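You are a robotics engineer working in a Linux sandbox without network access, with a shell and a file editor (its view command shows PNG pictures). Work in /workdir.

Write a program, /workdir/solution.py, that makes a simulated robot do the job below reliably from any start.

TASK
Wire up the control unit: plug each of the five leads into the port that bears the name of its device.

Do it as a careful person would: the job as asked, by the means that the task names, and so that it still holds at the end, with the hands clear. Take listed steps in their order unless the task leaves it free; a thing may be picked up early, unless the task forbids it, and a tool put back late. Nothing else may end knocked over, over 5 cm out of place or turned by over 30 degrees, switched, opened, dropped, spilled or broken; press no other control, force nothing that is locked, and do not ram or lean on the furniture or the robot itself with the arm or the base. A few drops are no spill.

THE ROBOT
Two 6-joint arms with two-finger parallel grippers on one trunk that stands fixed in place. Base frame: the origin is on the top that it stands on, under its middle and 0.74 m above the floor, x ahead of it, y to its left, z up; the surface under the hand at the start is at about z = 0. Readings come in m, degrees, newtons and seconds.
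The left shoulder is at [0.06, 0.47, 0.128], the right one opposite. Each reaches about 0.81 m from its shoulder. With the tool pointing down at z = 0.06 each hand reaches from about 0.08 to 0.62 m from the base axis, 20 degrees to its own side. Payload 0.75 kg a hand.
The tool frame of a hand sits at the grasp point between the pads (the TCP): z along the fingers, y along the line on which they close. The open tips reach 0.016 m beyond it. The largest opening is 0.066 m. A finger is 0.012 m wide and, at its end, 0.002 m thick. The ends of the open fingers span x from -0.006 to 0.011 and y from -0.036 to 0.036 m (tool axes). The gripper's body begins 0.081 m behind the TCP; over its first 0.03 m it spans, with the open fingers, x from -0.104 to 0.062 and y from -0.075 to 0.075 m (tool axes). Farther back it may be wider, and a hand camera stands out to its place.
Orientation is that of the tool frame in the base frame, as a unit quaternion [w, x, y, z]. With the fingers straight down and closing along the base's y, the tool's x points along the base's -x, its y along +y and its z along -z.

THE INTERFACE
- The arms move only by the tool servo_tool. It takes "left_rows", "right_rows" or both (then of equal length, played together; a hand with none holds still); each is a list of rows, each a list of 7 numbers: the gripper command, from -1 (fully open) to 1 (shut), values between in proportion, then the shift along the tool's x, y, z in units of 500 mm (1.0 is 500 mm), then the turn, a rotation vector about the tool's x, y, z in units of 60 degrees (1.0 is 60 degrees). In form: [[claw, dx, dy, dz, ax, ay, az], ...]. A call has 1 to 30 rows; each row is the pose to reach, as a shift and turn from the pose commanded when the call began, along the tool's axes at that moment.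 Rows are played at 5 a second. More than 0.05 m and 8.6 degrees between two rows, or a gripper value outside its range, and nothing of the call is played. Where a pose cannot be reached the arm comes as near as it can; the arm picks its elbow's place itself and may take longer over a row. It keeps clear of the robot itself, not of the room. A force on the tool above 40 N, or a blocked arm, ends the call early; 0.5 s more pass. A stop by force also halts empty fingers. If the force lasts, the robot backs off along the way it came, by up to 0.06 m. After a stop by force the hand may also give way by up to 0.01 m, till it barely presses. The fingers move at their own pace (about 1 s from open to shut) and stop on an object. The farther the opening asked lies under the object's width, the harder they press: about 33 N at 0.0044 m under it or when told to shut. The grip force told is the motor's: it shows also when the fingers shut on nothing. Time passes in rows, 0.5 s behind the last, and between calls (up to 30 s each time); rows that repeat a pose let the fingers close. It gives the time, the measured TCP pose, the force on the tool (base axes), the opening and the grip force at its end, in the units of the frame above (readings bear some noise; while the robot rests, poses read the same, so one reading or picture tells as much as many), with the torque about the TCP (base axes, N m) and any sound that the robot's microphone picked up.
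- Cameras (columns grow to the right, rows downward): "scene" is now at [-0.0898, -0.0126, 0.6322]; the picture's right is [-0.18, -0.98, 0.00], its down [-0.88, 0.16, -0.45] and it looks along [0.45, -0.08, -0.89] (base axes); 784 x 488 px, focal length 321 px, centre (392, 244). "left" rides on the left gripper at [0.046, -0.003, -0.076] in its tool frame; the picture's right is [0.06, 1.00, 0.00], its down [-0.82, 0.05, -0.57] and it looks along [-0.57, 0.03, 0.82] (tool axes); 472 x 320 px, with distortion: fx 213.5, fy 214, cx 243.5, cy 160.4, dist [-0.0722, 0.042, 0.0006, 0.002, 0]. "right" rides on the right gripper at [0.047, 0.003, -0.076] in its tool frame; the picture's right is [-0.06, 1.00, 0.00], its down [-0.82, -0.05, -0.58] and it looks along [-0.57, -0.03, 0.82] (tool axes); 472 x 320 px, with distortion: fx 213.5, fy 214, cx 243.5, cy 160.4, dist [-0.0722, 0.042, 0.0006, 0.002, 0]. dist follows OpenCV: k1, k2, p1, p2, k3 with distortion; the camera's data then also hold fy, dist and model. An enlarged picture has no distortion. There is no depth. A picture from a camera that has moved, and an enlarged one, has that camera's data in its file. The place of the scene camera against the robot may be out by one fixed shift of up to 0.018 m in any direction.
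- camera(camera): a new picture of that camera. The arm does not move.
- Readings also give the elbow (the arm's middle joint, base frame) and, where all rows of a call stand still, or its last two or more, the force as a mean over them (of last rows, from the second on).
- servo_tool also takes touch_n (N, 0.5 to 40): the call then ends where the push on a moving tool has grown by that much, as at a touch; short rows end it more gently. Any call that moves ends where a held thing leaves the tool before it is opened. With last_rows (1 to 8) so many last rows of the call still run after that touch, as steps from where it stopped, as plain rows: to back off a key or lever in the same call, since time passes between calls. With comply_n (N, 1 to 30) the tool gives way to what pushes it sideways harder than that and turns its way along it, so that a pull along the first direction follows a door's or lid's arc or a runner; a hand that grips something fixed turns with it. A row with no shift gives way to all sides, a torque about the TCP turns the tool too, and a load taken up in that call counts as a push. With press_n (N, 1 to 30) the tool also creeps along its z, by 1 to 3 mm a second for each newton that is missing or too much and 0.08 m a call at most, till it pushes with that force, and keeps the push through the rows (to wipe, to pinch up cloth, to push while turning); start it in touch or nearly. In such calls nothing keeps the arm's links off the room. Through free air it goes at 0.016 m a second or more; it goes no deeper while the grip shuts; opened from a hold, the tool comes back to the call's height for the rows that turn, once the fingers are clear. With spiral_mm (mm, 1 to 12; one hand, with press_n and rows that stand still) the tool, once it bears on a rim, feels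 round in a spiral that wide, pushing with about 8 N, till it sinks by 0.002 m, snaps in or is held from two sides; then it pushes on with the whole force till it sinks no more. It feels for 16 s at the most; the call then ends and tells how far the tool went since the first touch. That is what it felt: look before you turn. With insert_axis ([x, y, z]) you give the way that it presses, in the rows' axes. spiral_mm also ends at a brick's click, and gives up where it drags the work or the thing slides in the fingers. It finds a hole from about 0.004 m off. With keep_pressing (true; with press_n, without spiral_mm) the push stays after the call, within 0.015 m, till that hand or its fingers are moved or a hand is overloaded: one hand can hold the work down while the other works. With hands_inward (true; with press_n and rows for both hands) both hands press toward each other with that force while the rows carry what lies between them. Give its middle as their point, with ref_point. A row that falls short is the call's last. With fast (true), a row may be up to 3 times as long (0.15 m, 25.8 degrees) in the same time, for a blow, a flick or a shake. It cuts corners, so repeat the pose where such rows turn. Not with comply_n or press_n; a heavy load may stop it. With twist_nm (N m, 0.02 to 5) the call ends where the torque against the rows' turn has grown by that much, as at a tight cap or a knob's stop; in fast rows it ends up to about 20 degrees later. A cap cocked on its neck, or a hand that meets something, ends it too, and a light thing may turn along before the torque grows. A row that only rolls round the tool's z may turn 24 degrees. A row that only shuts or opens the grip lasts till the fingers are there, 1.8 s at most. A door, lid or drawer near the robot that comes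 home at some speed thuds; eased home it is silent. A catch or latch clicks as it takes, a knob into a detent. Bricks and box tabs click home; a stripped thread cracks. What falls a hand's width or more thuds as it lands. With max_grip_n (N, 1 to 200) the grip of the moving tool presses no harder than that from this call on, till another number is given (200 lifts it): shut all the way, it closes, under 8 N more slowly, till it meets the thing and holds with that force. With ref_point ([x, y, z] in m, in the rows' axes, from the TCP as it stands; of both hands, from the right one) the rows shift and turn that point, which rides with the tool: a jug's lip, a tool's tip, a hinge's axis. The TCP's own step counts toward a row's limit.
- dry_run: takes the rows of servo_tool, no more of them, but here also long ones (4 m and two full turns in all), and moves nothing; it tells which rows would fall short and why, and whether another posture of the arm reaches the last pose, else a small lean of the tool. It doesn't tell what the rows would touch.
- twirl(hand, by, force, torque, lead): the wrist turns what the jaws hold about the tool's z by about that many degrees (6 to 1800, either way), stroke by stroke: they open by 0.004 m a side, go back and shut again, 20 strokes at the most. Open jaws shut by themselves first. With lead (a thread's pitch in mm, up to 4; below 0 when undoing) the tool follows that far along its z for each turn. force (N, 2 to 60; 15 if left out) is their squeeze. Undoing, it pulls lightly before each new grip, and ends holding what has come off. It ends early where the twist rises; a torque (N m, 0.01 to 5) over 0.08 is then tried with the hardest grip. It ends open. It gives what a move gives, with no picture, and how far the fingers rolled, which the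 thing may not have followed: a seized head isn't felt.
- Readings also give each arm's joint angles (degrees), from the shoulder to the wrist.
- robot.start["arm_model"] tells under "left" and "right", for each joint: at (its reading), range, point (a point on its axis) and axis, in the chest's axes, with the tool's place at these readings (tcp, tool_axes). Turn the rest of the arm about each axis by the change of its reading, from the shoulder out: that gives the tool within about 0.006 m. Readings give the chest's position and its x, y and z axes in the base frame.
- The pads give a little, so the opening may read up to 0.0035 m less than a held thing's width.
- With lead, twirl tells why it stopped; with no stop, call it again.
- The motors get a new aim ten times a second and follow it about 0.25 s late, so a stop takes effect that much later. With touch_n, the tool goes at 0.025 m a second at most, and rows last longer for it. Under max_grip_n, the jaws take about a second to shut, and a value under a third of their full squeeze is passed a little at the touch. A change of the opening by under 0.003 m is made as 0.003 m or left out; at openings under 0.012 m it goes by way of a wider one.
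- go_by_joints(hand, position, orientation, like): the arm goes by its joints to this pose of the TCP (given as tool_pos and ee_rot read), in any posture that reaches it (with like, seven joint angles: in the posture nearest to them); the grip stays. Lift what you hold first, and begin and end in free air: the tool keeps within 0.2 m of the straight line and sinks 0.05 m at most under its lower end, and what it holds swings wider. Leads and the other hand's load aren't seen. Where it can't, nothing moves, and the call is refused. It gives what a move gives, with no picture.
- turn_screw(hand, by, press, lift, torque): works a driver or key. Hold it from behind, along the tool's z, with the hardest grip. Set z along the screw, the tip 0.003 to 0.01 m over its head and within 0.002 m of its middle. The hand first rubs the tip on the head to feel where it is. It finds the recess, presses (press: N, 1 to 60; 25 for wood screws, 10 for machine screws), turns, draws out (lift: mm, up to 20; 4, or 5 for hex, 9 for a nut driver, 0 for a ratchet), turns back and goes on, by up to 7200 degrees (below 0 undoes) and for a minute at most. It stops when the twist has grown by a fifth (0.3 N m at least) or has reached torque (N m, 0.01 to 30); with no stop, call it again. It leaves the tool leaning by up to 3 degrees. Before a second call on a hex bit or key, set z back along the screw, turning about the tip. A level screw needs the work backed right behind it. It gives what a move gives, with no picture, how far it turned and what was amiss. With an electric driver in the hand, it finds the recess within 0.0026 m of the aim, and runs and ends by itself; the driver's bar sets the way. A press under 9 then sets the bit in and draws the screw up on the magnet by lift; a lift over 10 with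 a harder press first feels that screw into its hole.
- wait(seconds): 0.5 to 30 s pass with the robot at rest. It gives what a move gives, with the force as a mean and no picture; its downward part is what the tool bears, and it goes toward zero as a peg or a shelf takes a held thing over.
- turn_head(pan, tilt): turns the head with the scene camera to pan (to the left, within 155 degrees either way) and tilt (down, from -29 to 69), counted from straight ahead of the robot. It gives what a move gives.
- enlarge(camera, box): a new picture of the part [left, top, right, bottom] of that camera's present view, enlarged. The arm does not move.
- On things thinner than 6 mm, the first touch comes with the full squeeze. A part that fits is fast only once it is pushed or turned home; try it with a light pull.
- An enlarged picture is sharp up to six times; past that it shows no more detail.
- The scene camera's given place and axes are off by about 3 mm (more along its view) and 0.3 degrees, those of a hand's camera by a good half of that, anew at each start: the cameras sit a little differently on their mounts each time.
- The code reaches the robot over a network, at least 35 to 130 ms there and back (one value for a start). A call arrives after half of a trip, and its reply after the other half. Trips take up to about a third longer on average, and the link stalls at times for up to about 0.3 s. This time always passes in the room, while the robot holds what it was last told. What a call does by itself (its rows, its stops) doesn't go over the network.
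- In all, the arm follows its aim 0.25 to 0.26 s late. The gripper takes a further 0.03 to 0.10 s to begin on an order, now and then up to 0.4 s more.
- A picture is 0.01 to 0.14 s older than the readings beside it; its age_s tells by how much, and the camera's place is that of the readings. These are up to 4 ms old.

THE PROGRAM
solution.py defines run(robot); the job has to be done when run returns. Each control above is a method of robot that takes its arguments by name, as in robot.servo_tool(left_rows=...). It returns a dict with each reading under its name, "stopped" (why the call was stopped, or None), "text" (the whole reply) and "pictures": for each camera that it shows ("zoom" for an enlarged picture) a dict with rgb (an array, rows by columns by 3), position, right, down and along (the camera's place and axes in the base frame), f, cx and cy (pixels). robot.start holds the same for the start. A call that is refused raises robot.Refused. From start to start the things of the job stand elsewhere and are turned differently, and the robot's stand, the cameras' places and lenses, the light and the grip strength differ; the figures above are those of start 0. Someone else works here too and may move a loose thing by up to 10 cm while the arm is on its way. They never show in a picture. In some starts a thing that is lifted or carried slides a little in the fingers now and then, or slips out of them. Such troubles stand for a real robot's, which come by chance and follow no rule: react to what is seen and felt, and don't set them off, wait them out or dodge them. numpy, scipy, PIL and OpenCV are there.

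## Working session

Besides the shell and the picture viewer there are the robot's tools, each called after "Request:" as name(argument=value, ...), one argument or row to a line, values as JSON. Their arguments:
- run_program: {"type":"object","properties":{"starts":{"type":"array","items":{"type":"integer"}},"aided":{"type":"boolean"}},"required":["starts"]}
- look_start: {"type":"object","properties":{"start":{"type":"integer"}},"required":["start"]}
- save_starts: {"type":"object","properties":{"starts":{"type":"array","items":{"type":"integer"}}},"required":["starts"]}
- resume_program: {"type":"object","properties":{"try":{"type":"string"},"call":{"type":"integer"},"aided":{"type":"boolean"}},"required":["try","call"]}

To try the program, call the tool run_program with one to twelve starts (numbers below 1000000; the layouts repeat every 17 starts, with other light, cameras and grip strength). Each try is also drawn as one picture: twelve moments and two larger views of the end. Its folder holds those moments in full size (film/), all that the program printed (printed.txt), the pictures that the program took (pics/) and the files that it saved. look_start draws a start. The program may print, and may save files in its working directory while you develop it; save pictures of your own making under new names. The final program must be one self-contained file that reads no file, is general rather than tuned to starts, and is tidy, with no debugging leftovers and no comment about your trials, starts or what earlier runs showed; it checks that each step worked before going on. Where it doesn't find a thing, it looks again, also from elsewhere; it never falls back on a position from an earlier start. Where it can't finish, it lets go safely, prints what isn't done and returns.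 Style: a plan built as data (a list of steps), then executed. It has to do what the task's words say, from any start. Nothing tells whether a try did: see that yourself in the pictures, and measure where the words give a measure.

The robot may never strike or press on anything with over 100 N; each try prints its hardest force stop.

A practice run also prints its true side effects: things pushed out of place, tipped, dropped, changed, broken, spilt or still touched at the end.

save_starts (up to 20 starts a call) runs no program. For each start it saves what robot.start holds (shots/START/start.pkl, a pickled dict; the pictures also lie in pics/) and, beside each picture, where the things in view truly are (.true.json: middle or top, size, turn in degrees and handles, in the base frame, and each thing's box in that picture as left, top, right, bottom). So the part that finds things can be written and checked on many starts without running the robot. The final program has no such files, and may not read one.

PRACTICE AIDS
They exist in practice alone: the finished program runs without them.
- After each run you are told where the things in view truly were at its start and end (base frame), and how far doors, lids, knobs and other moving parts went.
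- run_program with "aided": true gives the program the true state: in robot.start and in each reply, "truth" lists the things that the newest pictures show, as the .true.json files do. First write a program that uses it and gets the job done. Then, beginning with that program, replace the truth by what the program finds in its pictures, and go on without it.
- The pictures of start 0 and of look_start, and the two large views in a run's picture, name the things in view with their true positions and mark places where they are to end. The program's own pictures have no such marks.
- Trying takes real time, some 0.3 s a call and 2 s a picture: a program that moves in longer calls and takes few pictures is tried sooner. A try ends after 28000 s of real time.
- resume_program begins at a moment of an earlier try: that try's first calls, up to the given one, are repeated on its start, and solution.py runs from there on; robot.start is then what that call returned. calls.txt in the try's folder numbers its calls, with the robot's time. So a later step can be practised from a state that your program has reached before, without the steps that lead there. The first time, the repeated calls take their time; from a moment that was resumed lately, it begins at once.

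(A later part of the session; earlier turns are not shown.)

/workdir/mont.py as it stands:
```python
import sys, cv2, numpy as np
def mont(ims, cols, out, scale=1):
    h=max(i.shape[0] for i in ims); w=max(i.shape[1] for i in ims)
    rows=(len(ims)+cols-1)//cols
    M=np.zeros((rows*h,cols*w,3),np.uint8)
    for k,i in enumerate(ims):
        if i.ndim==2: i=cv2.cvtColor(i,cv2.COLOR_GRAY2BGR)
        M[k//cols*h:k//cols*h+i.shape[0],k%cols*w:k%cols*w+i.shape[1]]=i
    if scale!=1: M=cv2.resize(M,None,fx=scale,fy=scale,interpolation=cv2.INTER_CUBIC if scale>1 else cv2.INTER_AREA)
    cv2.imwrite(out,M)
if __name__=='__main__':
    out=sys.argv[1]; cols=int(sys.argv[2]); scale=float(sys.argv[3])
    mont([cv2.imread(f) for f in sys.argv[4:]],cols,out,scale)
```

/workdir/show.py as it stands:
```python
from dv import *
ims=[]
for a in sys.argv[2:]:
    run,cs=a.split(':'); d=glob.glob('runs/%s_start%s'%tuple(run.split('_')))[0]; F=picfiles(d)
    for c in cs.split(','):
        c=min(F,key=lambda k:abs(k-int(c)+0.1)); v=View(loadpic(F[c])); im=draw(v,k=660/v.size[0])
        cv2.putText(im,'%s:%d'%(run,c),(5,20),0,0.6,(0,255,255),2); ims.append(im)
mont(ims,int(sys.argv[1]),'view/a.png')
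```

Request:
run_program(
  starts=[55,0,1,2,5,8],
)

```text
start 55: the program ran to its end; ended at 598 s after 477 calls; force stops 0; side effects: none; picture: runs/020_start55/film.png
truly, at the start (base frame, m): grey lead middle [0.237, -0.224, 0.003]; grey plug middle [0.349, 0.014, 0.009], turned 88.0 degrees; yellow lead middle [0.267, -0.209, 0.004]; yellow plug middle [0.348, -0.059, 0.009], turned 92.0 degrees; white lead middle [0.306, -0.192, 0.004]; white plug middle [0.335, -0.112, 0.01], turned 93.0 degrees; blue lead middle [0.306, 0.233, 0.004]; blue plug middle [0.372, 0.174, 0.01], turned 91.0 degrees; orange lead middle [0.267, 0.255, 0.004]; orange plug middle [0.394, 0.07, 0.009], turned 98.0 degrees; spare stop button middle [0.518, -0.31, 0.05], slid to 0.0 (shut 0.0, open 0.008); spare pedal middle [0.513, 0.39, 0.036], turned to -0.0 degrees (shut 0.0, open 11.0)
truly, at the end (base frame, m): grey lead middle [0.369, -0.164, 0.026]; grey plug middle [0.496, 0.132, 0.066], turned -97.0 degrees; yellow lead middle [0.426, -0.132, 0.047]; yellow plug middle [0.499, -0.092, 0.066], turned -88.0 degrees; white lead middle [0.452, -0.078, 0.044]; white plug middle [0.499, -0.036, 0.066], turned -92.0 degrees; blue lead middle [0.441, 0.118, 0.038]; blue plug middle [0.497, 0.076, 0.066], turned -116.0 degrees; orange lead middle [0.392, 0.149, 0.027]; orange plug middle [0.498, 0.02, 0.066], turned -96.0 degrees; spare pedal middle [0.513, 0.39, 0.036], turned to -0.0 degrees (shut 0.0, open 11.0); spare stop button middle [0.518, -0.31, 0.05], slid to 0.0 (shut 0.0, open 0.008)
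truly, parts that move: spare stop button slides from 0 (shut) to 8 (open) mm: 0 at the start, 0 to 0 on the way, 0 at the end; spare pedal turns from 0 (shut) to 11 (open) degrees: -0 at the start, -0 to -0 on the way, -0 at the end
practice drop in carry 3
Trouble with the lead for port 4 from the right: practice drop.
practice drop 4 5
Trouble with the lead for port 5 from the right: the fingers do not hold its plug, or not that alone.
Trouble with the lead for port 5 from the right: its plug is not where it was seen.
Trouble with the lead for port 5 from the right: its plug is not where it was seen.

start 0: the program ran to its end; ended at 577 s after 421 calls; force stops 3, the hardest at 46 N; side effects: none; picture: runs/020_start0/film.png
truly, at the start (base frame, m): grey lead middle [0.231, -0.268, 0.003]; grey plug middle [0.302, -0.026, 0.009], turned 107.0 degrees; yellow lead middle [0.255, -0.252, 0.004]; yellow plug middle [0.302, -0.094, 0.01], turned 107.0 degrees; white lead middle [0.317, -0.214, 0.004]; white plug middle [0.382, -0.156, 0.01], turned 98.0 degrees; blue lead middle [0.201, 0.181, 0.004]; blue plug middle [0.256, 0.104, 0.01], turned 108.0 degrees; orange lead middle [0.143, 0.211, 0.003]; orange plug middle [0.273, 0.045, 0.009], turned 101.0 degrees; spare stop button middle [0.524, -0.293, 0.05], slid to 0.0 (shut 0.0, open 0.008); spare pedal middle [0.381, 0.392, 0.036], turned to -0.0 degrees (shut 0.0, open 11.0)
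truly, at the end (base frame, m): grey lead middle [0.339, -0.182, 0.018]; grey plug middle [0.416, 0.135, 0.066], turned -73.0 degrees; yellow lead middle [0.38, -0.144, 0.053]; yellow plug middle [0.463, -0.083, 0.066], turned -60.0 degrees; white lead middle [0.407, -0.084, 0.038]; white plug middle [0.451, -0.028, 0.066], turned -55.0 degrees; blue lead middle [0.311, 0.109, 0.004]; blue plug middle [0.367, 0.089, 0.009], turned -146.0 degrees; orange lead middle [0.276, 0.202, 0.026]; orange plug middle [0.439, 0.026, 0.066], turned -87.0 degrees; spare pedal middle [0.381, 0.392, 0.036], turned to -0.0 degrees (shut 0.0, open 11.0); spare stop button middle [0.524, -0.293, 0.05], slid to 0.0 (shut 0.0, open 0.008)
truly, parts that move: spare stop button slides from 0 (shut) to 8 (open) mm: 0 at the start, 0 to 0 on the way, 0 at the end; spare pedal turns from 0 (shut) to 11 (open) degrees: -0 at the start, -0 to -0 on the way, -0 at the end
practice drop 3 4
Trouble with the lead for port 4 from the right: the fingers do not hold its plug, or not that alone.
Trouble with the lead for port 4 from the right: the left arm was stopped: stopped in row 3 (left hand): the force on the tool passed its limit at 40 N (the readings are from after the stop); the commanded pose is now the measured one.
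Trouble with the lead for port 4 from the right: the left arm was stopped: stopped in row 3 (left hand): the force on the tool passed its limit at 45 N (the readings are from after the stop); the commanded pose is now the measured one.
practice drop in carry 4
Trouble with the lead for port 5 from the right: practice drop.
Trouble with the lead for port 4 from the right: the left arm was stopped: stopped in row 3 (left hand): the force on the tool passed its limit at 46 N (the readings are from after the stop); the commanded pose is now the measured one.
Trouble with the lead for port 4 from the right: its plug is not where it was seen.
Trouble with the lead for port 4 from the right: its plug is not where it was seen.
Trouble with the lead for port 4 from the right: its plug is not where it was seen.
Not done: the lead for port 4 from the right is not plugged in.

start 1: the program ran to its end; ended at 1033 s after 644 calls; force stops 0; side effects: none; picture: runs/020_start1/film.png
truly, at the start (base frame, m): grey lead middle [0.223, -0.261, 0.003]; grey plug middle [0.298, -0.018, 0.009], turned 92.0 degrees; yellow lead middle [0.249, -0.242, 0.004]; yellow plug middle [0.299, -0.085, 0.009], turned 95.0 degrees; white lead middle [0.289, -0.21, 0.004]; white plug middle [0.306, -0.122, 0.01], turned 100.0 degrees; blue lead middle [0.231, 0.193, 0.004]; blue plug middle [0.306, 0.124, 0.01], turned 93.0 degrees; orange lead middle [0.186, 0.221, 0.004]; orange plug middle [0.339, 0.041, 0.009], turned 95.0 degrees; spare stop button middle [0.516, -0.305, 0.05], slid to 0.0 (shut 0.0, open 0.008); spare pedal middle [0.413, 0.387, 0.036], turned to -0.0 degrees (shut 0.0, open 11.0)
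truly, at the end (base frame, m): grey lead middle [0.365, -0.16, 0.032]; grey plug middle [0.457, -0.037, 0.067], turned -70.0 degrees; yellow lead middle [0.357, -0.14, 0.035]; yellow plug middle [0.466, -0.092, 0.067], turned -74.0 degrees; white lead middle [0.399, -0.082, 0.045]; white plug middle [0.332, -0.041, 0.012], turned 141.0 degrees; blue lead middle [0.392, 0.103, 0.048]; blue plug middle [0.441, 0.073, 0.066], turned -81.0 degrees; orange lead middle [0.302, 0.138, 0.034]; orange plug middle [0.448, 0.019, 0.067], turned -111.0 degrees; spare pedal middle [0.413, 0.387, 0.036], turned to -0.0 degrees (shut 0.0, open 11.0); spare stop button middle [0.516, -0.305, 0.05], slid to 0.0 (shut 0.0, open 0.008)
truly, parts that move: spare stop button slides from 0 (shut) to 8 (open) mm: 0 at the start, 0 to 0 on the way, 0 at the end; spare pedal turns from 0 (shut) to 11 (open) degrees: -0 at the start, -0 to -0 on the way, -0 at the end
practice drop 1 9
Trouble with the lead for port 2 from the right: the fingers do not hold its plug, or not that alone.
Trouble with the lead for port 2 from the right: its plug is not where it was seen.
Trouble with the lead for port 3 from the right: its plug does not go home.
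Trouble with the lead for port 5 from the right: its plug is not where it was seen.
Trouble with the lead for port 5 from the right: its plug went out of sight under the hand.
Trouble with the lead for port 5 from the right: the fingers do not hold its plug, or not that alone.
Trouble with the lead for port 5 from the right: its plug is not where it was seen.
Trouble with the lead for port 5 from the right: its plug is not where it was seen.
Trouble with the lead for port 5 from the right: its plug is not where it was seen.
Trouble with the lead for port 5 from the right: neither arm can take its plug to the port.
Not done: the lead for port 5 from the right is not plugged in.

start 2: the program ran to its end; ended at 347 s after 317 calls; force stops 0; side effects: none; picture: runs/020_start2/film.png
truly, at the start (base frame, m): grey lead middle [0.18, -0.181, 0.003]; grey plug middle [0.323, 0.037, 0.009], turned 88.0 degrees; yellow lead middle [0.204, -0.172, 0.004]; yellow plug middle [0.29, -0.035, 0.009], turned 86.0 degrees; white lead middle [0.274, -0.147, 0.004]; white plug middle [0.347, -0.087, 0.01], turned 84.0 degrees; blue lead middle [0.302, 0.267, 0.004]; blue plug middle [0.349, 0.184, 0.01], turned 76.0 degrees; orange lead middle [0.258, 0.301, 0.003]; orange plug middle [0.353, 0.119, 0.009], turned 78.0 degrees; spare stop button middle [0.45, -0.299, 0.05], slid to 0.0 (shut 0.0, open 0.008); spare pedal middle [0.53, 0.396, 0.036], turned to -0.0 degrees (shut 0.0, open 11.0)
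truly, at the end (base frame, m): grey lead middle [0.324, -0.131, 0.026]; grey plug middle [0.483, 0.142, 0.066], turned -77.0 degrees; yellow lead middle [0.387, -0.109, 0.05]; yellow plug middle [0.458, -0.081, 0.066], turned -76.0 degrees; white lead middle [0.407, -0.063, 0.04]; white plug middle [0.464, -0.025, 0.066], turned -78.0 degrees; blue lead middle [0.427, 0.134, 0.038]; blue plug middle [0.476, 0.086, 0.066], turned -120.0 degrees; orange lead middle [0.386, 0.163, 0.029]; orange plug middle [0.47, 0.03, 0.066], turned -112.0 degrees; spare stop button middle [0.45, -0.299, 0.05], slid to 0.0 (shut 0.0, open 0.008); spare pedal middle [0.53, 0.396, 0.036], turned to -0.0 degrees (shut 0.0, open 11.0)
truly, parts that move: spare stop button slides from 0 (shut) to 8 (open) mm: 0 at the start, 0 to 0 on the way, 0 at the end; spare pedal turns from 0 (shut) to 11 (open) degrees: -0 at the start, -0 to -0 on the way, -0 at the end

start 5: the program ran to its end; ended at 565 s after 472 calls; force stops 5, the hardest at 52 N; side effects: none; picture: runs/020_start5/film.png
truly, at the start (base frame, m): grey lead middle [0.249, -0.264, 0.003]; grey plug middle [0.345, -0.041, 0.009], turned 90.0 degrees; yellow lead middle [0.281, -0.247, 0.004]; yellow plug middle [0.352, -0.094, 0.009], turned 96.0 degrees; white lead middle [0.324, -0.223, 0.004]; white plug middle [0.356, -0.145, 0.01], turned 93.0 degrees; blue lead middle [0.288, 0.204, 0.004]; blue plug middle [0.328, 0.129, 0.01], turned 89.0 degrees; orange lead middle [0.258, 0.23, 0.003]; orange plug middle [0.396, 0.089, 0.009], turned 97.0 degrees; spare stop button middle [0.538, -0.334, 0.05], slid to 0.0 (shut 0.0, open 0.008); spare pedal middle [0.502, 0.365, 0.036],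 turned to -0.0 degrees (shut 0.0, open 11.0)
truly, at the end (base frame, m): grey lead middle [0.349, -0.201, 0.005]; grey plug middle [0.431, 0.154, 0.009], turned -165.0 degrees; yellow lead middle [0.443, -0.157, 0.049]; yellow plug middle [0.51, -0.118, 0.066], turned -79.0 degrees; white lead middle [0.458, -0.107, 0.041]; white plug middle [0.507, -0.061, 0.066], turned -75.0 degrees; blue lead middle [0.446, 0.089, 0.038]; blue plug middle [0.501, 0.05, 0.066], turned -91.0 degrees; orange lead middle [0.397, 0.111, 0.029]; orange plug middle [0.504, -0.006, 0.066], turned -104.0 degrees; spare pedal middle [0.502, 0.365, 0.036], turned to -0.0 degrees (shut 0.0, open 11.0); spare stop button middle [0.538, -0.334, 0.05], slid to 0.0 (shut 0.0, open 0.008)
truly, parts that move: spare stop button slides from 0 (shut) to 8 (open) mm: 0 at the start, 0 to 0 on the way, 0 at the end; spare pedal turns from 0 (shut) to 11 (open) degrees: -0 at the start, -0 to -0 on the way, -0 at the end
practice drop in carry 1
Trouble with the lead for port 2 from the right: practice drop.
practice drop 3 2
Trouble with the lead for port 4 from the right: the fingers do not hold its plug, or not that alone.
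Trouble with the lead for port 5 from the right: the fingers do not get down beside its plug.
practice drop 4 5
Trouble with the lead for port 5 from the right: the fingers do not hold its plug, or not that alone.
Trouble with the lead for port 5 from the right: the left arm was stopped: stopped in row 2 (left hand): the force on the tool passed its limit at 44 N (the readings are from after the stop); the commanded pose is now the measured one.
Trouble with the lead for port 5 from the right: the left arm was stopped: stopped in row 2 (left hand): the force on the tool passed its limit at 42 N (the readings are from after the stop); the commanded pose is now the measured one.
Trouble with the lead for port 5 from the right: the left arm was stopped: stopped in row 2 (left hand): the force on the tool passed its limit at 52 N (the readings are from after the stop); the commanded pose is now the measured one.
Trouble with the lead for port 5 from the right: the left arm was stopped: stopped in row 2 (left hand): the force on the tool passed its limit at 48 N (the readings are from after the stop); the commanded pose is now the measured one.
Trouble with the lead for port 5 from the right: the left arm was stopped: stopped in row 2 (left hand): the force on the tool passed its limit at 48 N (the readings are from after the stop); the commanded pose is now the measured one.
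Not done: the lead for port 5 from the right is not plugged in.

start 8: the program ran to its end; ended at 427 s after 371 calls; force stops 0; side effects: none; picture: runs/020_start8/film.png
truly, at the start (base frame, m): grey lead middle [0.27, -0.277, 0.003]; grey plug middle [0.332, 0.008, 0.009], turned 111.0 degrees; yellow lead middle [0.307, -0.245, 0.004]; yellow plug middle [0.364, -0.059, 0.01], turned 97.0 degrees; white lead middle [0.347, -0.211, 0.004]; white plug middle [0.403, -0.131, 0.01], turned 102.0 degrees; blue lead middle [0.235, 0.187, 0.004]; blue plug middle [0.313, 0.148, 0.01], turned 104.0 degrees; orange lead middle [0.161, 0.202, 0.003]; orange plug middle [0.289, 0.074, 0.009], turned 100.0 degrees; spare stop button middle [0.56, -0.303, 0.05], slid to 0.0 (shut 0.0, open 0.008); spare pedal middle [0.403, 0.379, 0.036], turned to -0.0 degrees (shut 0.0, open 11.0)
truly, at the end (base frame, m): grey lead middle [0.379, -0.194, 0.027]; grey plug middle [0.443, 0.123, 0.066], turned -92.0 degrees; yellow lead middle [0.422, -0.156, 0.04]; yellow plug middle [0.494, -0.095, 0.066], turned -75.0 degrees; white lead middle [0.439, -0.096, 0.039]; white plug middle [0.481, -0.04, 0.066], turned -79.0 degrees; blue lead middle [0.393, 0.098, 0.038]; blue plug middle [0.456, 0.069, 0.066], turned -85.0 degrees; orange lead middle [0.35, 0.109, 0.031]; orange plug middle [0.469, 0.014, 0.066], turned -87.0 degrees; spare pedal middle [0.403, 0.379, 0.036], turned to -0.0 degrees (shut 0.0, open 11.0); spare stop button middle [0.56, -0.303, 0.05], slid to 0.0 (shut 0.0, open 0.008)
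truly, parts that move: spare stop button slides from 0 (shut) to 8 (open) mm: 0 at the start, 0 to 0 on the way, 0 at the end; spare pedal turns from 0 (shut) to 11 (open) degrees: -0 at the start, -0 to -0 on the way, -0 at the end
practice drop 4 7
Trouble with the lead for port 5 from the right: the fingers do not hold its plug, or not that alone.
```

```bash
cd /workdir && for s in 0 1 5; do echo == $s; grep -E "FAULT |TROUBLE|^plug|^near|snapshot|lay_out|^match" runs/020_start$s/log.txt | cut -c1-200; done
```

```text
== 0
match ((0.14 0.11 0.37 0.81 0.19) (0.57 0.05 0.61 0.80 0.16) (0.33 0.12 0.13 0.81 0.16) (0.51 0.12 0.58 0.09 0.15) (0.56 0.12 0.60 0.64 0.06)) ((0.86 [0.02 -0.06 -0.76]) (0.76 [0.03 0.09 0.16]) (0.81 
plug [366.4 -162.0 9.3] 8.21 [0.02 0.08 0.16] 0.86 moved 0.10
-- 1 lay_out 19 22.40
near (([19.3 -10.5 -0.7] [0.12 0.22 0.31] 0.79) ([-67.7 51.4 -4.1] [0.21 0.11 -0.76] 0.51))
snapshot 41
plug [241.3 98.6 9.4] 18.02 [-0.92 -0.45 0.20] 0.82 moved 0.06
-- 3 lay_out 79 88.80
near (([18.3 5.4 0.5] [-0.93 -0.46 0.21] 0.86) ([32.0 -54.4 -1.3] [-0.01 -0.55 -0.98] 0.68))
FAULT drop 4
snapshot 103
TROUBLE the fingers do not hold its plug, or not that alone
plug [350.5 83.0 9.5] 125.59 [-0.28 0.10 0.67] 0.88 moved 110.35
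-- 3 lay_out 126 182.90
near (([-2.3 2.6 1.3] [-0.77 -0.38 0.26] 0.87))
TROUBLE the left arm was stopped: stopped in row 3 (left hand): the force on the tool passed its limit at 40 N (the readings are from after the stop); the commanded pose is now the measured one
plug [350.4 82.9 9.6] 125.25 [-0.45 -0.03 0.59] 0.88 moved 0.14
-- 3 lay_out 140 202.00
near (([-2.3 2.7 1.3] [-0.74 -0.32 0.30] 0.87) ([12.4 -34.1 1.7] [-0.55 -0.55 -0.56] 0.53))
TROUBLE the left arm was stopped: stopped in row 3 (left hand): the force on the tool passed its limit at 45 N (the readings are from after the stop); the commanded pose is now the measured one
plug [287.3 -100.3 9.4] 16.65 [0.03 -0.07 -0.78] 0.88 moved 0.11
-- 0 lay_out 154 221.10
near (([1.8 2.6 4.0] [0.11 0.04 -0.78] 0.86) ([4.4 70.6 2.1] [-0.22 -0.10 0.10] 0.69))
snapshot 181
plug [255.4 38.8 9.3] 12.61 [0.15 -0.39 -0.78] 0.83 moved 2.03
-- 2 lay_out 219 296.40
near (([1.3 2.5 2.0] [0.16 -0.39 -0.87] 0.84))
snapshot 243
plug [286.8 -32.1 9.6] 16.98 [-0.28 -0.18 -0.01] 0.78 moved 0.18
-- 4 lay_out 277 362.10
near (([-0.31 0.16 -0.43] [-0.26 -0.14 0.03] 0.83))
FAULT drop in carry 1 0.12
snapshot 299
TROUBLE practice drop
plug [273.2 100.8 9.6] 30.35 [-0.20 -0.09 0.07] 0.81 moved 133.60
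-- 4 lay_out 306 396.80
near (([0.4 1.8 0.3] [-0.22 -0.09 0.09] 0.85) ([75.5 -18.1 1.9] [-0.65 -0.05 0.70] 0.85) ([87.5 -23.9 -16.4] [-0.64 -0.06 0.63] 0.54))
snapshot 328
plug [350.8 83.6 9.7] 123.54 [-0.74 -0.12 0.50] 0.85 moved 0.84
-- 3 lay_out 364 462.10
near (([-2.9 -0.7 -0.0] [-0.78 -0.32 0.29] 0.83) ([109.8 -50.4 7.0] [-0.43 -0.62 -0.59] 0.56) ([25.6 -27.4 2.4] [-0.37 -0.21 -0.23] 0.51))
TROUBLE the left arm was stopped: stopped in row 3 (left hand): the force on the tool passed its limit at 46 N (the readings are from after the stop); the commanded pose is now the measured one
plug [350.5 83.5 9.9] 123.61 [-0.68 -0.12 0.51] 0.77 moved 0.40
-- 3 lay_out 378 481.70
near (([-0.3 1.1 1.7] [-0.69 -0.42 -0.24] 0.74) ([67.3 -43.3 3.8] [-0.38 -0.86 -1.00] 0.55) ([17.2 -15.8 -0.1] [-1.05 -0.89 -0.98] 0.55) ([34.0 -36.1 -3.0] [-0.18 -0.07 -0.04] 0.52) ([2.6 -8.1 -13.9] 
TROUBLE its plug is not where it was seen
plug [352.2 82.0 9.4] -54.01 [-0.58 -0.09 0.59] 0.77 moved 2.13
-- 3 lay_out 403 547.50
near (([-1.9 2.4 1.8] [-0.69 -0.38 -0.20] 0.77) ([111.3 -27.9 6.3] [0.72 1.08 1.15] 0.60) ([31.7 -22.1 14.1] [0.22 -0.16 -0.19] 0.55) ([109.4 -55.9 -0.5] [-0.30 -0.56 -0.73] 0.54) ([20.6 -4.3 1.5] [-0
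TROUBLE its plug is not where it was seen
plug [350.6 83.5 9.7] 123.79 [-0.70 -0.14 0.47] 0.71 moved 0.22
-- 3 lay_out 412 562.20
near (([-0.51 1.03 1.09] [-0.67 -0.54 -0.33] 0.71) ([32.3 -35.8 -0.3] [-0.18 -0.08 -0.05] 0.58) ([66.7 -41.6 5.3] [-0.31 -0.76 -1.11] 0.54) ([26.8 -9.0 -1.9] [-0.24 -0.26 -0.55] 0.54) ([97.1 -10.8 -1.
TROUBLE its plug is not where it was seen
snapshot 421
== 1
match ((0.15 0.21 0.33 0.85 0.21) (0.61 0.06 0.56 0.85 0.20) (0.39 0.22 0.17 0.85 0.19) (0.55 0.21 0.55 0.09 0.18) (0.59 0.21 0.57 0.70 0.06)) ((0.74 [0.13 0.05 -0.73]) (0.78 [0.12 0.20 0.28]) (0.76 [
plug [293.8 -120.1 9.4] 9.42 [0.10 0.18 0.25] 0.83 moved 0.17
-- 1 lay_out 19 21.80
near (([7.0 13.4 6.5] [0.17 0.30 0.43] 0.78) ([0.0 49.9 9.3] [0.17 0.12 -0.72] 0.71))
snapshot 41
FAULT drop 9
snapshot 57
TROUBLE the fingers do not hold its plug, or not that alone
plug [471.4 -37.1 59.5] -71.34 [-0.09 -0.11 -0.12] 0.73 moved 202.36
-- 1 lay_out 80 124.90
near (([-18.5 -0.3 -2.5] [-0.02 -0.02 -0.02] 0.53) ([-9.4 89.1 -2.5] [0.01 0.00 -0.01] 0.50))
TROUBLE its plug is not where it was seen
plug [326.7 -11.2 9.4] -0.85 [-0.32 -0.23 -0.06] 0.74 moved 113.81
-- 1 lay_out 105 190.50
near (([-37.0 -7.3 1.3] [-0.29 -0.19 -0.02] 0.87) ([4.5 51.6 6.0] [0.21 -0.26 -0.67] 0.73))
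snapshot 127
plug [295.1 126.2 9.4] 3.18 [-1.02 -0.55 0.14] 0.85 moved 0.10
-- 3 lay_out 163 254.30
near (([20.5 -14.2 14.7] [-1.06 -0.59 0.08] 0.86))
snapshot 185
plug [286.9 -83.3 9.4] 4.56 [0.12 0.05 -0.77] 0.81 moved 0.06
-- 0 lay_out 217 315.80
near (([3.5 -0.5 1.2] [0.10 0.02 -0.86] 0.89))
snapshot 239
plug [327.5 43.1 9.3] 4.55 [0.27 -0.23 -0.66] 0.76 moved 0.12
-- 2 lay_out 271 374.90
near (([2.2 10.4 -6.8] [0.23 -0.27 -0.81] 0.86))
snapshot 293
TROUBLE its plug does not go home
snapshot 358
plug [171.1 -71.2 9.3] -161.74 [-0.07 -0.15 -0.19] 0.64 moved 127.01
-- 4 lay_out 420 563.70
near ()
TROUBLE its plug is not where it was seen
plug [314.9 -115.5 9.3] -119.33 [-0.20 -0.20 -0.16] 0.58 moved 103.14
-- 4 lay_out 445 627.20
near (([14.4 0.9 -6.5] [-0.31 -0.31 -0.26] 0.56))
TROUBLE its plug went out of sight under the hand
plug [315.6 -114.1 9.2] -118.98 [-0.23 -0.21 -0.19] 0.60 moved 1.56
-- 4 lay_out 475 650.70
near (([11.6 -4.1 -2.6] [-0.31 -0.30 -0.27] 0.56))
TROUBLE the fingers do not hold its plug, or not that alone
plug [310.3 -119.0 9.3] -134.04 [-0.45 -0.44 -0.39] 0.57 moved 7.21
-- 4 lay_out 517 745.70
near (([35.4 21.9 10.1] [0.08 0.05 -0.01] 0.51))
TROUBLE its plug is not where it was seen
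plug [339.3 -86.3 9.3] 59.42 [-0.11 -0.11 -0.08] 0.56 moved 36.57
-- 4 lay_out 542 810.50
near ()
TROUBLE its plug is not where it was seen
plug [323.8 -118.4 9.6] -129.87 [-0.40 -0.39 -0.37] 0.52 moved 9.20
-- 4 lay_out 567 874.40
near (([-0.8 -8.2 -3.2] [-0.37 -0.35 -0.38] 0.51))
TROUBLE its plug is not where it was seen
plug [464.7 -56.8 59.5] -78.04 [-0.13 -0.10 -0.11] 0.50 moved 167.46
-- 4 lay_out 592 937.00
near (([7.6 -23.2 -2.1] [0.05 0.05 0.03] 0.75) ([-17.5 73.2 5.3] [-0.24 -0.14 -0.04] 0.57) ([3.2 34.9 1.7] [0.18 0.22 0.19] 0.56) ([-45.3 99.9 1.6] [0.19 -0.16 -0.26] 0.54) ([-6.9 -0.9 3.5] [-0.61 -0.
plug [322.2 -38.8 9.3] -79.86 [-0.03 -0.01 -0.02] 0.69 moved 42.69
TROUBLE neither arm can take its plug to the port
snapshot 644
== 5
match ((0.14 0.12 0.36 0.83 0.19) (0.62 0.04 0.59 0.82 0.19) (0.35 0.14 0.16 0.81 0.16) (0.55 0.14 0.55 0.08 0.18) (0.59 0.13 0.58 0.68 0.06)) ((0.80 [0.13 0.02 -0.75]) (0.77 [0.10 0.14 0.18]) (0.83 [
plug [343.2 -147.1 9.3] 3.32 [0.11 0.15 0.20] 0.86 moved 0.20
-- 1 lay_out 19 22.50
near (([7.4 1.2 -1.1] [0.22 0.30 0.41] 0.76) ([6.2 52.6 0.3] [0.18 0.12 -0.66] 0.69))
FAULT drop in carry 1 0.13
snapshot 41
TROUBLE practice drop
plug [315.7 -68.9 9.4] 26.53 [0.26 0.30 0.43] 0.90 moved 82.92
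-- 1 lay_out 48 62.30
near (([21.6 -27.0 -0.9] [0.09 -0.03 -0.88] 0.85) ([17.4 27.3 0.7] [-0.26 -0.15 0.07] 0.83) ([-0.5 2.6 2.0] [0.33 0.39 0.54] 0.83) ([-24.1 -21.4 -4.7] [-0.30 -0.35 -0.42] 0.58) ([-42.9 -15.4 -1.8] [-0
snapshot 71
plug [314.4 127.0 9.4] -0.53 [-0.93 -0.43 0.27] 0.86 moved 0.30
-- 3 lay_out 103 125.20
near (([7.8 -5.0 -3.7] [-0.95 -0.49 0.19] 0.90) ([75.7 -43.8 -1.7] [-0.07 -0.63 -1.04] 0.76))
FAULT drop 2
snapshot 124
TROUBLE the fingers do not hold its plug, or not that alone
plug [334.0 112.8 9.5] -2.85 [-0.87 -0.35 0.33] 0.86 moved 24.19
-- 3 lay_out 131 160.20
near (([1.6 -1.5 1.2] [-0.89 -0.37 0.32] 0.91) ([50.5 -27.0 0.6] [0.03 -0.57 -1.08] 0.83) ([-62.9 -62.1 1.2] [0.20 0.25 0.26] 0.51))
snapshot 155
plug [339.2 -97.0 9.5] 5.03 [0.07 -0.04 -0.74] 0.84 moved 1.00
-- 0 lay_out 189 225.60
near (([0.8 2.2 3.0] [0.14 0.03 -0.82] 0.80))
snapshot 211
plug [382.4 87.2 9.5] 7.30 [0.31 -0.22 -0.68] 0.82 moved 0.17
-- 2 lay_out 245 291.10
near (([-5.0 4.0 -7.5] [0.26 -0.30 -0.75] 0.87))
snapshot 266
plug [332.6 -38.5 9.5] 2.11 [-0.29 -0.20 -0.05] 0.83 moved 5.15
-- 4 lay_out 296 351.20
near (([-5.9 5.2 -5.3] [-0.26 -0.16 0.03] 0.89))
TROUBLE the fingers do not get down beside its plug
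plug [332.5 -38.4 9.6] 2.06 [-0.30 -0.21 -0.06] 0.82 moved 0.17
-- 4 lay_out 326 385.80
near (([-5.4 5.2 -5.6] [-0.27 -0.17 0.01] 0.90))
snapshot 348
FAULT drop 5
snapshot 356
TROUBLE the fingers do not hold its plug, or not that alone
plug [417.5 151.3 9.2] 105.62 [-0.12 0.02 0.21] 0.77 moved 207.90
-- 4 lay_out 367 432.80
near (([-2.5 5.6 -7.6] [-0.13 -0.03 0.14] 0.79))
TROUBLE the left arm was stopped: stopped in row 2 (left hand): the force on the tool passed its limit at 44 N (the readings are from after the stop); the commanded pose is now the measured one
plug [417.5 151.3 9.2] 104.89 [-0.12 0.01 0.20] 0.79 moved 0.02
-- 4 lay_out 388 467.10
near (([-4.1 5.8 -5.5] [-0.15 -0.03 0.13] 0.62))
TROUBLE the left arm was stopped: stopped in row 2 (left hand): the force on the tool passed its limit at 42 N (the readings are from after the stop); the commanded pose is now the measured one
plug [417.5 151.3 9.1] 105.40 [-0.13 0.00 0.18] 0.75 moved 0.11
-- 4 lay_out 409 491.50
near (([-2.6 5.5 -7.1] [-0.14 -0.04 0.12] 0.80))
TROUBLE the left arm was stopped: stopped in row 2 (left hand): the force on the tool passed its limit at 52 N (the readings are from after the stop); the commanded pose is now the measured one
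plug [417.5 151.3 9.1] 105.16 [-0.13 0.01 0.21] 0.78 moved 0.03
-- 4 lay_out 430 515.70
near (([-2.7 5.8 -7.0] [-0.13 -0.04 0.13] 0.82))
TROUBLE the left arm was stopped: stopped in row 2 (left hand): the force on the tool passed its limit at 48 N (the readings are from after the stop); the commanded pose is now the measured one
plug [417.5 151.3 9.2] 105.21 [-0.12 0.01 0.21] 0.79 moved 0.04
-- 4 lay_out 453 541.50
near (([-3.7 5.1 -6.8] [-0.16 -0.07 0.10] 0.60))
TROUBLE the left arm was stopped: stopped in row 2 (left hand): the force on the tool passed its limit at 48 N (the readings are from after the stop); the commanded pose is now the measured one
snapshot 472
```

```bash
cd /workdir && grep -nE "^--|TROUBLE|down|follow" runs/020_start5/log.txt | sed -n '/367/,/388/p' | cut -c1-120 | head -30; python3 show.py 2 020_5:367,369,472 020_0:421 020_1:65,66
```

```text
368:-- 4 lay_out 367 432.80
370:  follow 0.92
371:  follow 0.92
372: down [2.2 -3.3 26.6] z 2.08 [-1.1 1.3 9.3]
373:  follow 0.87
374: down [4.2 -7.3 22.4] z 1.93 [-5.5 7.8 22.8]
375:  follow 0.90
376: down [4.8 -8.4 21.1] z 1.90 [-6.0 7.6 18.4]
377:  follow 0.89
378: down [4.9 -8.8 20.4] z 2.16 [-9.5 12.9 33.2]
380:TROUBLE the left arm was stopped: stopped in row 2 (left hand): the force on the tool passed its limit at 44 N (the 
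381:-- 4 let_go 381 460.00
382:-- 4 inspect 386 467.10
388:-- 4 find 387 467.10
```

View /workdir/view/a.png

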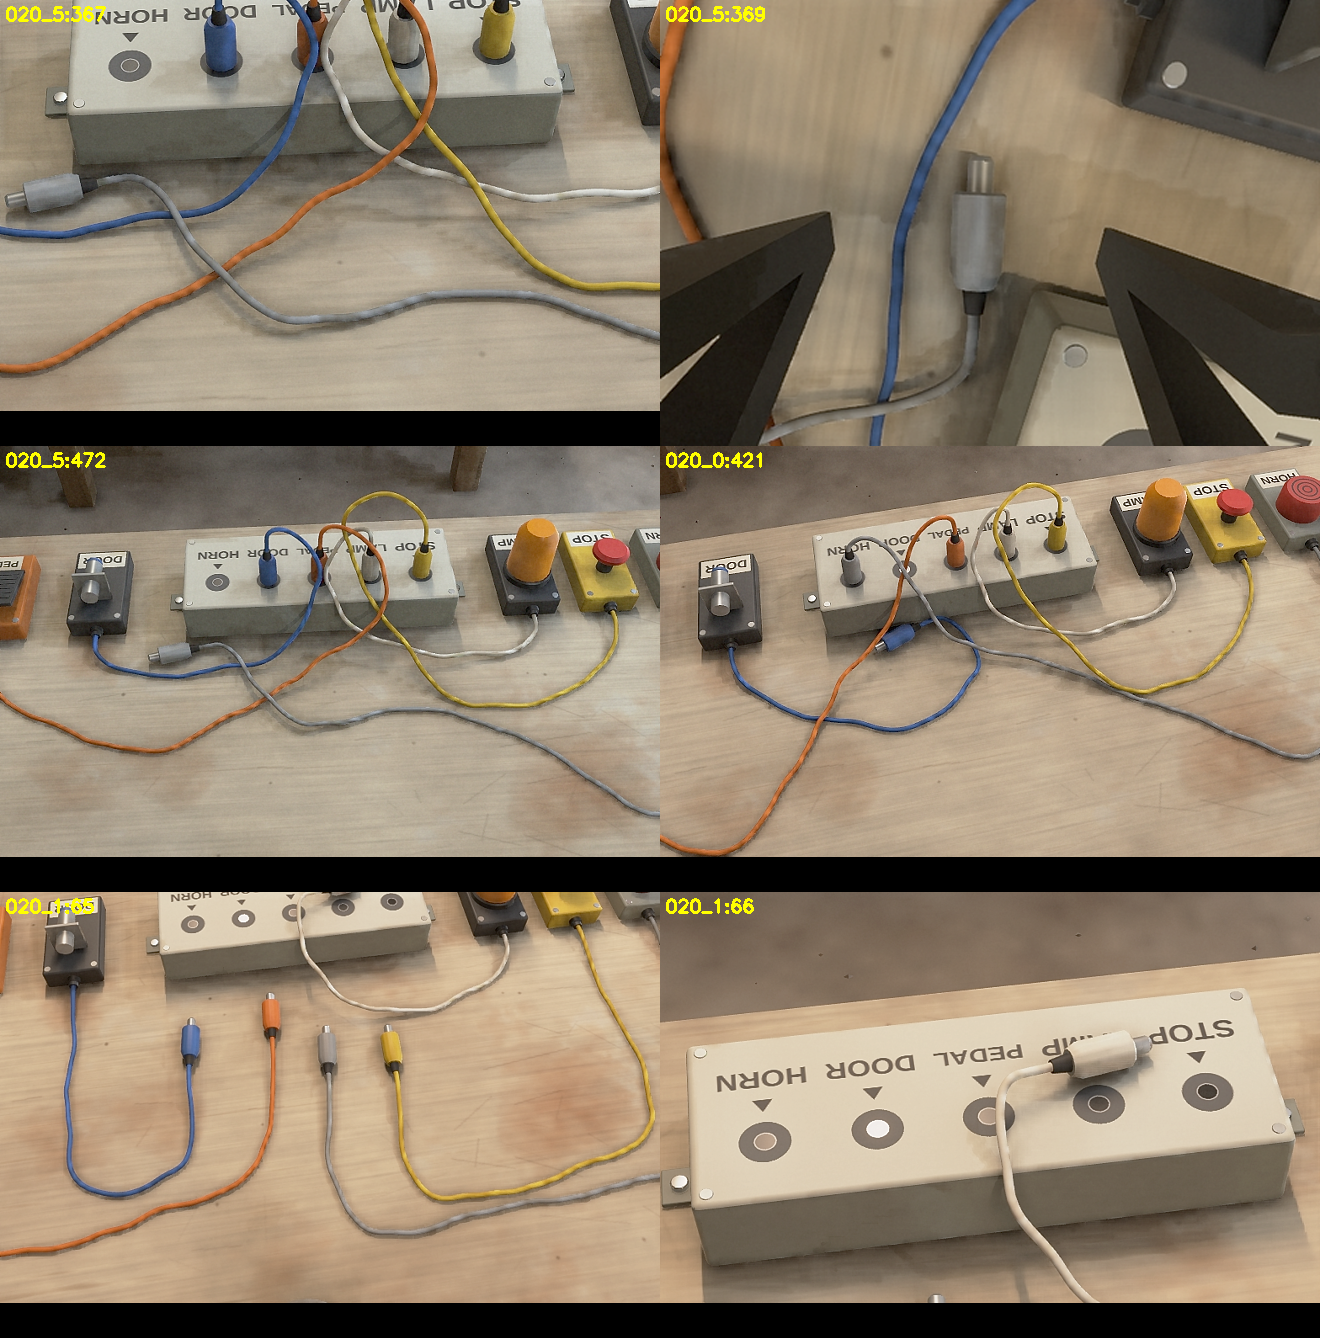

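```bash
cd /workdir && sed -n '/-- 4 pick 296/,/-- 4 carry/p' runs/020_start5/log.txt | grep -v taken | cut -c1-140; echo; grep -E "FAULT |TROUBLE|^plug|^near|snapshot|lay_out" runs/020_start55/log.txt | cut -c1-220 | tail -32;  grep -E "FAULT |TROUBLE|^plug|^near|snapshot|lay_out" runs/020_start8/log.txt | cut -c1-220 | tail -10; ls runs/020_start1/pics | grep png | sed -n 25,60p | tr '\n' ' '
```

```text
-- 4 pick 296 351.20
near (([-5.9 5.2 -5.3] [-0.26 -0.16 0.03] 0.89))
  follow 0.92
  follow 0.89
 down [2.1 -0.9 24.4] z 7.56 [-0.5 -0.4 2.0]
  follow 0.90
 down [0.9 1.0 10.6] z 7.68 [0.40 -1.30 1.50]
  follow 0.89
 down [-0.3 -0.3 4.2] z 7.27 [0.1 0.3 2.6]
  follow 0.91
 down [-9.8 -2.9 4.8] z 7.12 [-4.4 6.6 3.1]
  follow 0.91
 down [-4.1 -2.9 4.9] z 6.74 [-4.4 5.1 3.9]
  follow 1.00
 down [6.3 2.3 5.5] z 6.15 [1.2 -7.0 -0.6]
  follow 1.00
 down [5.2 3.4 5.7] z 6.08 [3.9 -7.5 -1.5]
  follow 1.00
 down [5.6 2.7 5.2] z 6.22 [-0.2 4.0 4.5]
  follow 1.00
 down [5.6 2.5 5.2] z 6.16 [-0.8 9.9 10.8]
TROUBLE the fingers do not get down beside its plug
-- 4 let_go 319 376.10
-- 4 inspect 324 385.80
-- 4 find 325 385.80
plug [332.5 -38.4 9.6] 2.06 [-0.30 -0.21 -0.06] 0.82 moved 0.17
-- 4 lay_out 326 385.80
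arm left 0.90 0.00 [13.7 -9.6 2.4]
-- 4 pick 326 385.80
near (([-5.4 5.2 -5.6] [-0.27 -0.17 0.01] 0.90))
  follow 1.00
  follow 1.00
 down [2.5 -0.4 25.9] z 6.13 [0.0 -0.6 1.9]
  follow 1.00
 down [0.7 -1.2 8.8] z 6.41 [0.8 -0.6 2.0]
  follow 1.00
 down [0.1 0.4 5.3] z 6.19 [0.0 -0.9 6.0]
  follow 1.00
 down [0.3 -0.4 5.2] z 6.38 [-0.4 -2.7 0.0]
  follow 1.00
 down [-0.2 -0.5 5.2] z 6.21 [-1.6 -0.3 9.8]
 shut 17.30 29.10 [1.1 -3.9 1.4]
FAULTPLAN 4 5
-- 4 carry 344 409.00

near (([-4.2 9.3 -9.2] [-1.03 -0.54 0.18] 0.91))
snapshot 156
plug [356.4 -70.9 9.5] 1.35 [0.07 -0.03 -0.78] 0.86 moved 0.21
-- 0 lay_out 196 234.60
near (([4.0 -2.9 -0.6] [0.09 0.03 -0.79] 0.87))
snapshot 220
plug [400.9 58.0 9.4] 7.02 [0.29 -0.21 -0.63] 0.81 moved 1.86
-- 2 lay_out 252 297.40
near (([-0.4 3.4 3.6] [0.28 -0.23 -0.65] 0.79) ([-51.3 -58.2 -0.1] [0.13 0.23 0.29] 0.54))
snapshot 275
plug [357.4 1.6 9.5] -2.62 [-0.24 -0.14 0.02] 0.79 moved 0.14
-- 4 lay_out 309 361.20
near (([-0.6 4.1 5.0] [-0.31 -0.21 -0.04] 0.80))
snapshot 332
FAULT drop 5
snapshot 340
TROUBLE the fingers do not hold its plug, or not that alone
plug [451.8 174.6 9.2] 98.34 [-0.22 -0.08 0.13] 0.75 moved 197.06
-- 4 lay_out 351 407.10
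near (([-1.2 -17.7 1.0] [-0.17 -0.05 0.14] 0.58) ([31.0 -40.5 -9.2] [-0.51 -0.55 -0.58] 0.51))
TROUBLE its plug is not where it was seen
plug [451.8 174.6 9.3] 97.86 [-0.21 -0.06 0.15] 0.74 moved 197.08
-- 4 lay_out 364 432.10
near (([-1.8 -16.8 3.1] [-0.17 -0.05 0.15] 0.55) ([31.0 -39.7 -3.7] [-0.51 -0.56 -0.61] 0.50))
TROUBLE its plug is not where it was seen
plug [441.0 157.1 8.9] 100.15 [-0.14 -0.02 0.14] 0.77 moved 176.51
-- 4 lay_out 385 491.60
near (([9.6 7.6 10.3] [-0.20 -0.09 0.06] 0.72))
plug [356.5 8.2 9.5] -1.16 [-0.23 -0.11 0.09] 0.77 moved 6.66
near (([1.4 1.4 5.8] [-0.25 -0.14 0.04] 0.84))
snapshot 437
snapshot 477
FAULT drop 7
snapshot 274
TROUBLE the fingers do not hold its plug, or not that alone
plug [413.7 145.7 59.4] 91.87 [-0.40 -0.32 -0.18] 0.72 moved 181.38
-- 4 lay_out 283 318.30
near (([-0.2 -8.4 13.0] [-0.19 -0.07 0.12] 0.71) ([34.1 -40.9 -1.5] [0.17 0.18 0.17] 0.57) ([28.4 -106.9 -0.2] [-1.48 -1.05 -0.52] 0.52) ([-58.5 -78.8 6.2] [0.04 0.01 0.00] 0.51))
plug [312.2 2.1 9.3] 18.98 [-0.26 -0.15 0.02] 0.72 moved 1.83
near (([0.5 1.6 5.6] [-0.13 -0.01 0.17] 0.84))
snapshot 335
snapshot 371
050_zoom.png 051_zoom.png 052_zoom.png 055_zoom.png 057_zoom.png 059_zoom.png 061_zoom.png 066_zoom.png 073_zoom.png 074_zoom.png 075_zoom.png 077_zoom.png 078_zoom.png 080_zoom.png 081_zoom.png 082_zoom.png 084_zoom.png 085_zoom.png 088_zoom.png 094_zoom.png 100_zoom.png 107_zoom.png 108_zoom.png 109_zoom.png 110_zoom.png 111_zoom.png 113_zoom.png 114_zoom.png 115_zoom.png 116_zoom.png 118_zoom.png 121_zoom.png 126_zoom.png 131_zoom.png 132_zoom.png 135_zoom.png 
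```

```bash
cd /workdir && cat dv.py show.py
```

```text
from dev import loadpic,glob,pickle,json
from mont import mont
import time,sys,os
exec(''.join(open(f).read() for f in sorted(glob.glob('/workdir/src/[a-e]_*.py'))))
np.set_printoptions(precision=2,suppress=True,linewidth=220)
def picfiles(d):
    """call number -> picture file"""
    calls=[l.split() for l in open(d+'/calls.txt')]
    n=[int(c[0]) for c in calls if c[3] in('enlarge','camera')]
    f=sorted([x for x in glob.glob(d+'/pics/*.png') if not os.path.basename(x).startswith('000_')],key=lambda f:int(os.path.basename(f).split('_')[0]))
    assert len(n)==len(f),(len(n),len(f))
    return dict(zip(n,f))
def recs(d):
    R=pickle.load(open(d+'/rec.pkl','rb')); F=picfiles(d)
    for r in R: r['files']=[F[r['call']-r['n']+1+i] for i in range(r['n'])]
    return R
def views(r): return [View(loadpic(f)) for f in r['files']]
def draw(view,panel=None,plug=None,k=2,gamma=0.7):
    im=cv2.resize((255*(view.rgb/255.)**gamma).astype(np.uint8),None,fx=k,fy=k,interpolation=cv2.INTER_CUBIC)
    for P,c in ((None if panel is None else apply(panel,PANEL_POINTS),(0,255,0)),(None if plug is None else plug_outline(*plug)[0],(255,0,255))):
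        if P is None: continue
        for p in view.pixels(P):
            if np.abs(p).max()<5000: cv2.circle(im,tuple(((p+.5)*k*16-8).astype(int)),16,c,-1,cv2.LINE_AA,4)
    return np.ascontiguousarray(im[:,:,::-1])
def log(*a): pass
def record(*a,**k): pass
def loadrec(d):
    out=[]
    with open(d+'/rec.pkl','rb') as f:
        while True:
            try: out.append(pickle.load(f))
            except EOFError: return out
def head_of(d):
    F=picfiles(d); L=open(d+'/log.txt').read().split('\n')
    c0=[int(l.split()[2]) for l in L if l.startswith('--') and 'find_unit' in l][0]
    v=View(loadpic(F[c0+2])); head=v.pose; rough=spot_unit(v); v=View(loadpic(F[c0+3]))
    g=inv(head)@rough; panel,sh=fit_panel([v],g,g[:3,3],np.repeat([10*MM,DEG],3))
    head=shift((UNIT_TOP-(head@panel)[2,3])*UP)@head
    return head,panel,F,L
def hview(F,c,head):
    v=View(loadpic(F[c])); v.pose=head; return v
from dv import *
ims=[]
for a in sys.argv[2:]:
    run,cs=a.split(':'); d=glob.glob('runs/%s_start%s'%tuple(run.split('_')))[0]; F=picfiles(d)
    for c in cs.split(','):
        c=min(F,key=lambda k:abs(k-int(c)+0.1)); v=View(loadpic(F[c])); im=draw(v,k=660/v.size[0])
        cv2.putText(im,'%s:%d'%(run,c),(5,20),0,0.6,(0,255,255),2); ims.append(im)
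mont(ims,int(sys.argv[1]),'view/a.png')
```

```bash
cd /workdir && python3 show.py 2 020_55:351,353,385,387 020_1:82,66 020_8:283,285
```

```text
(no output)
```

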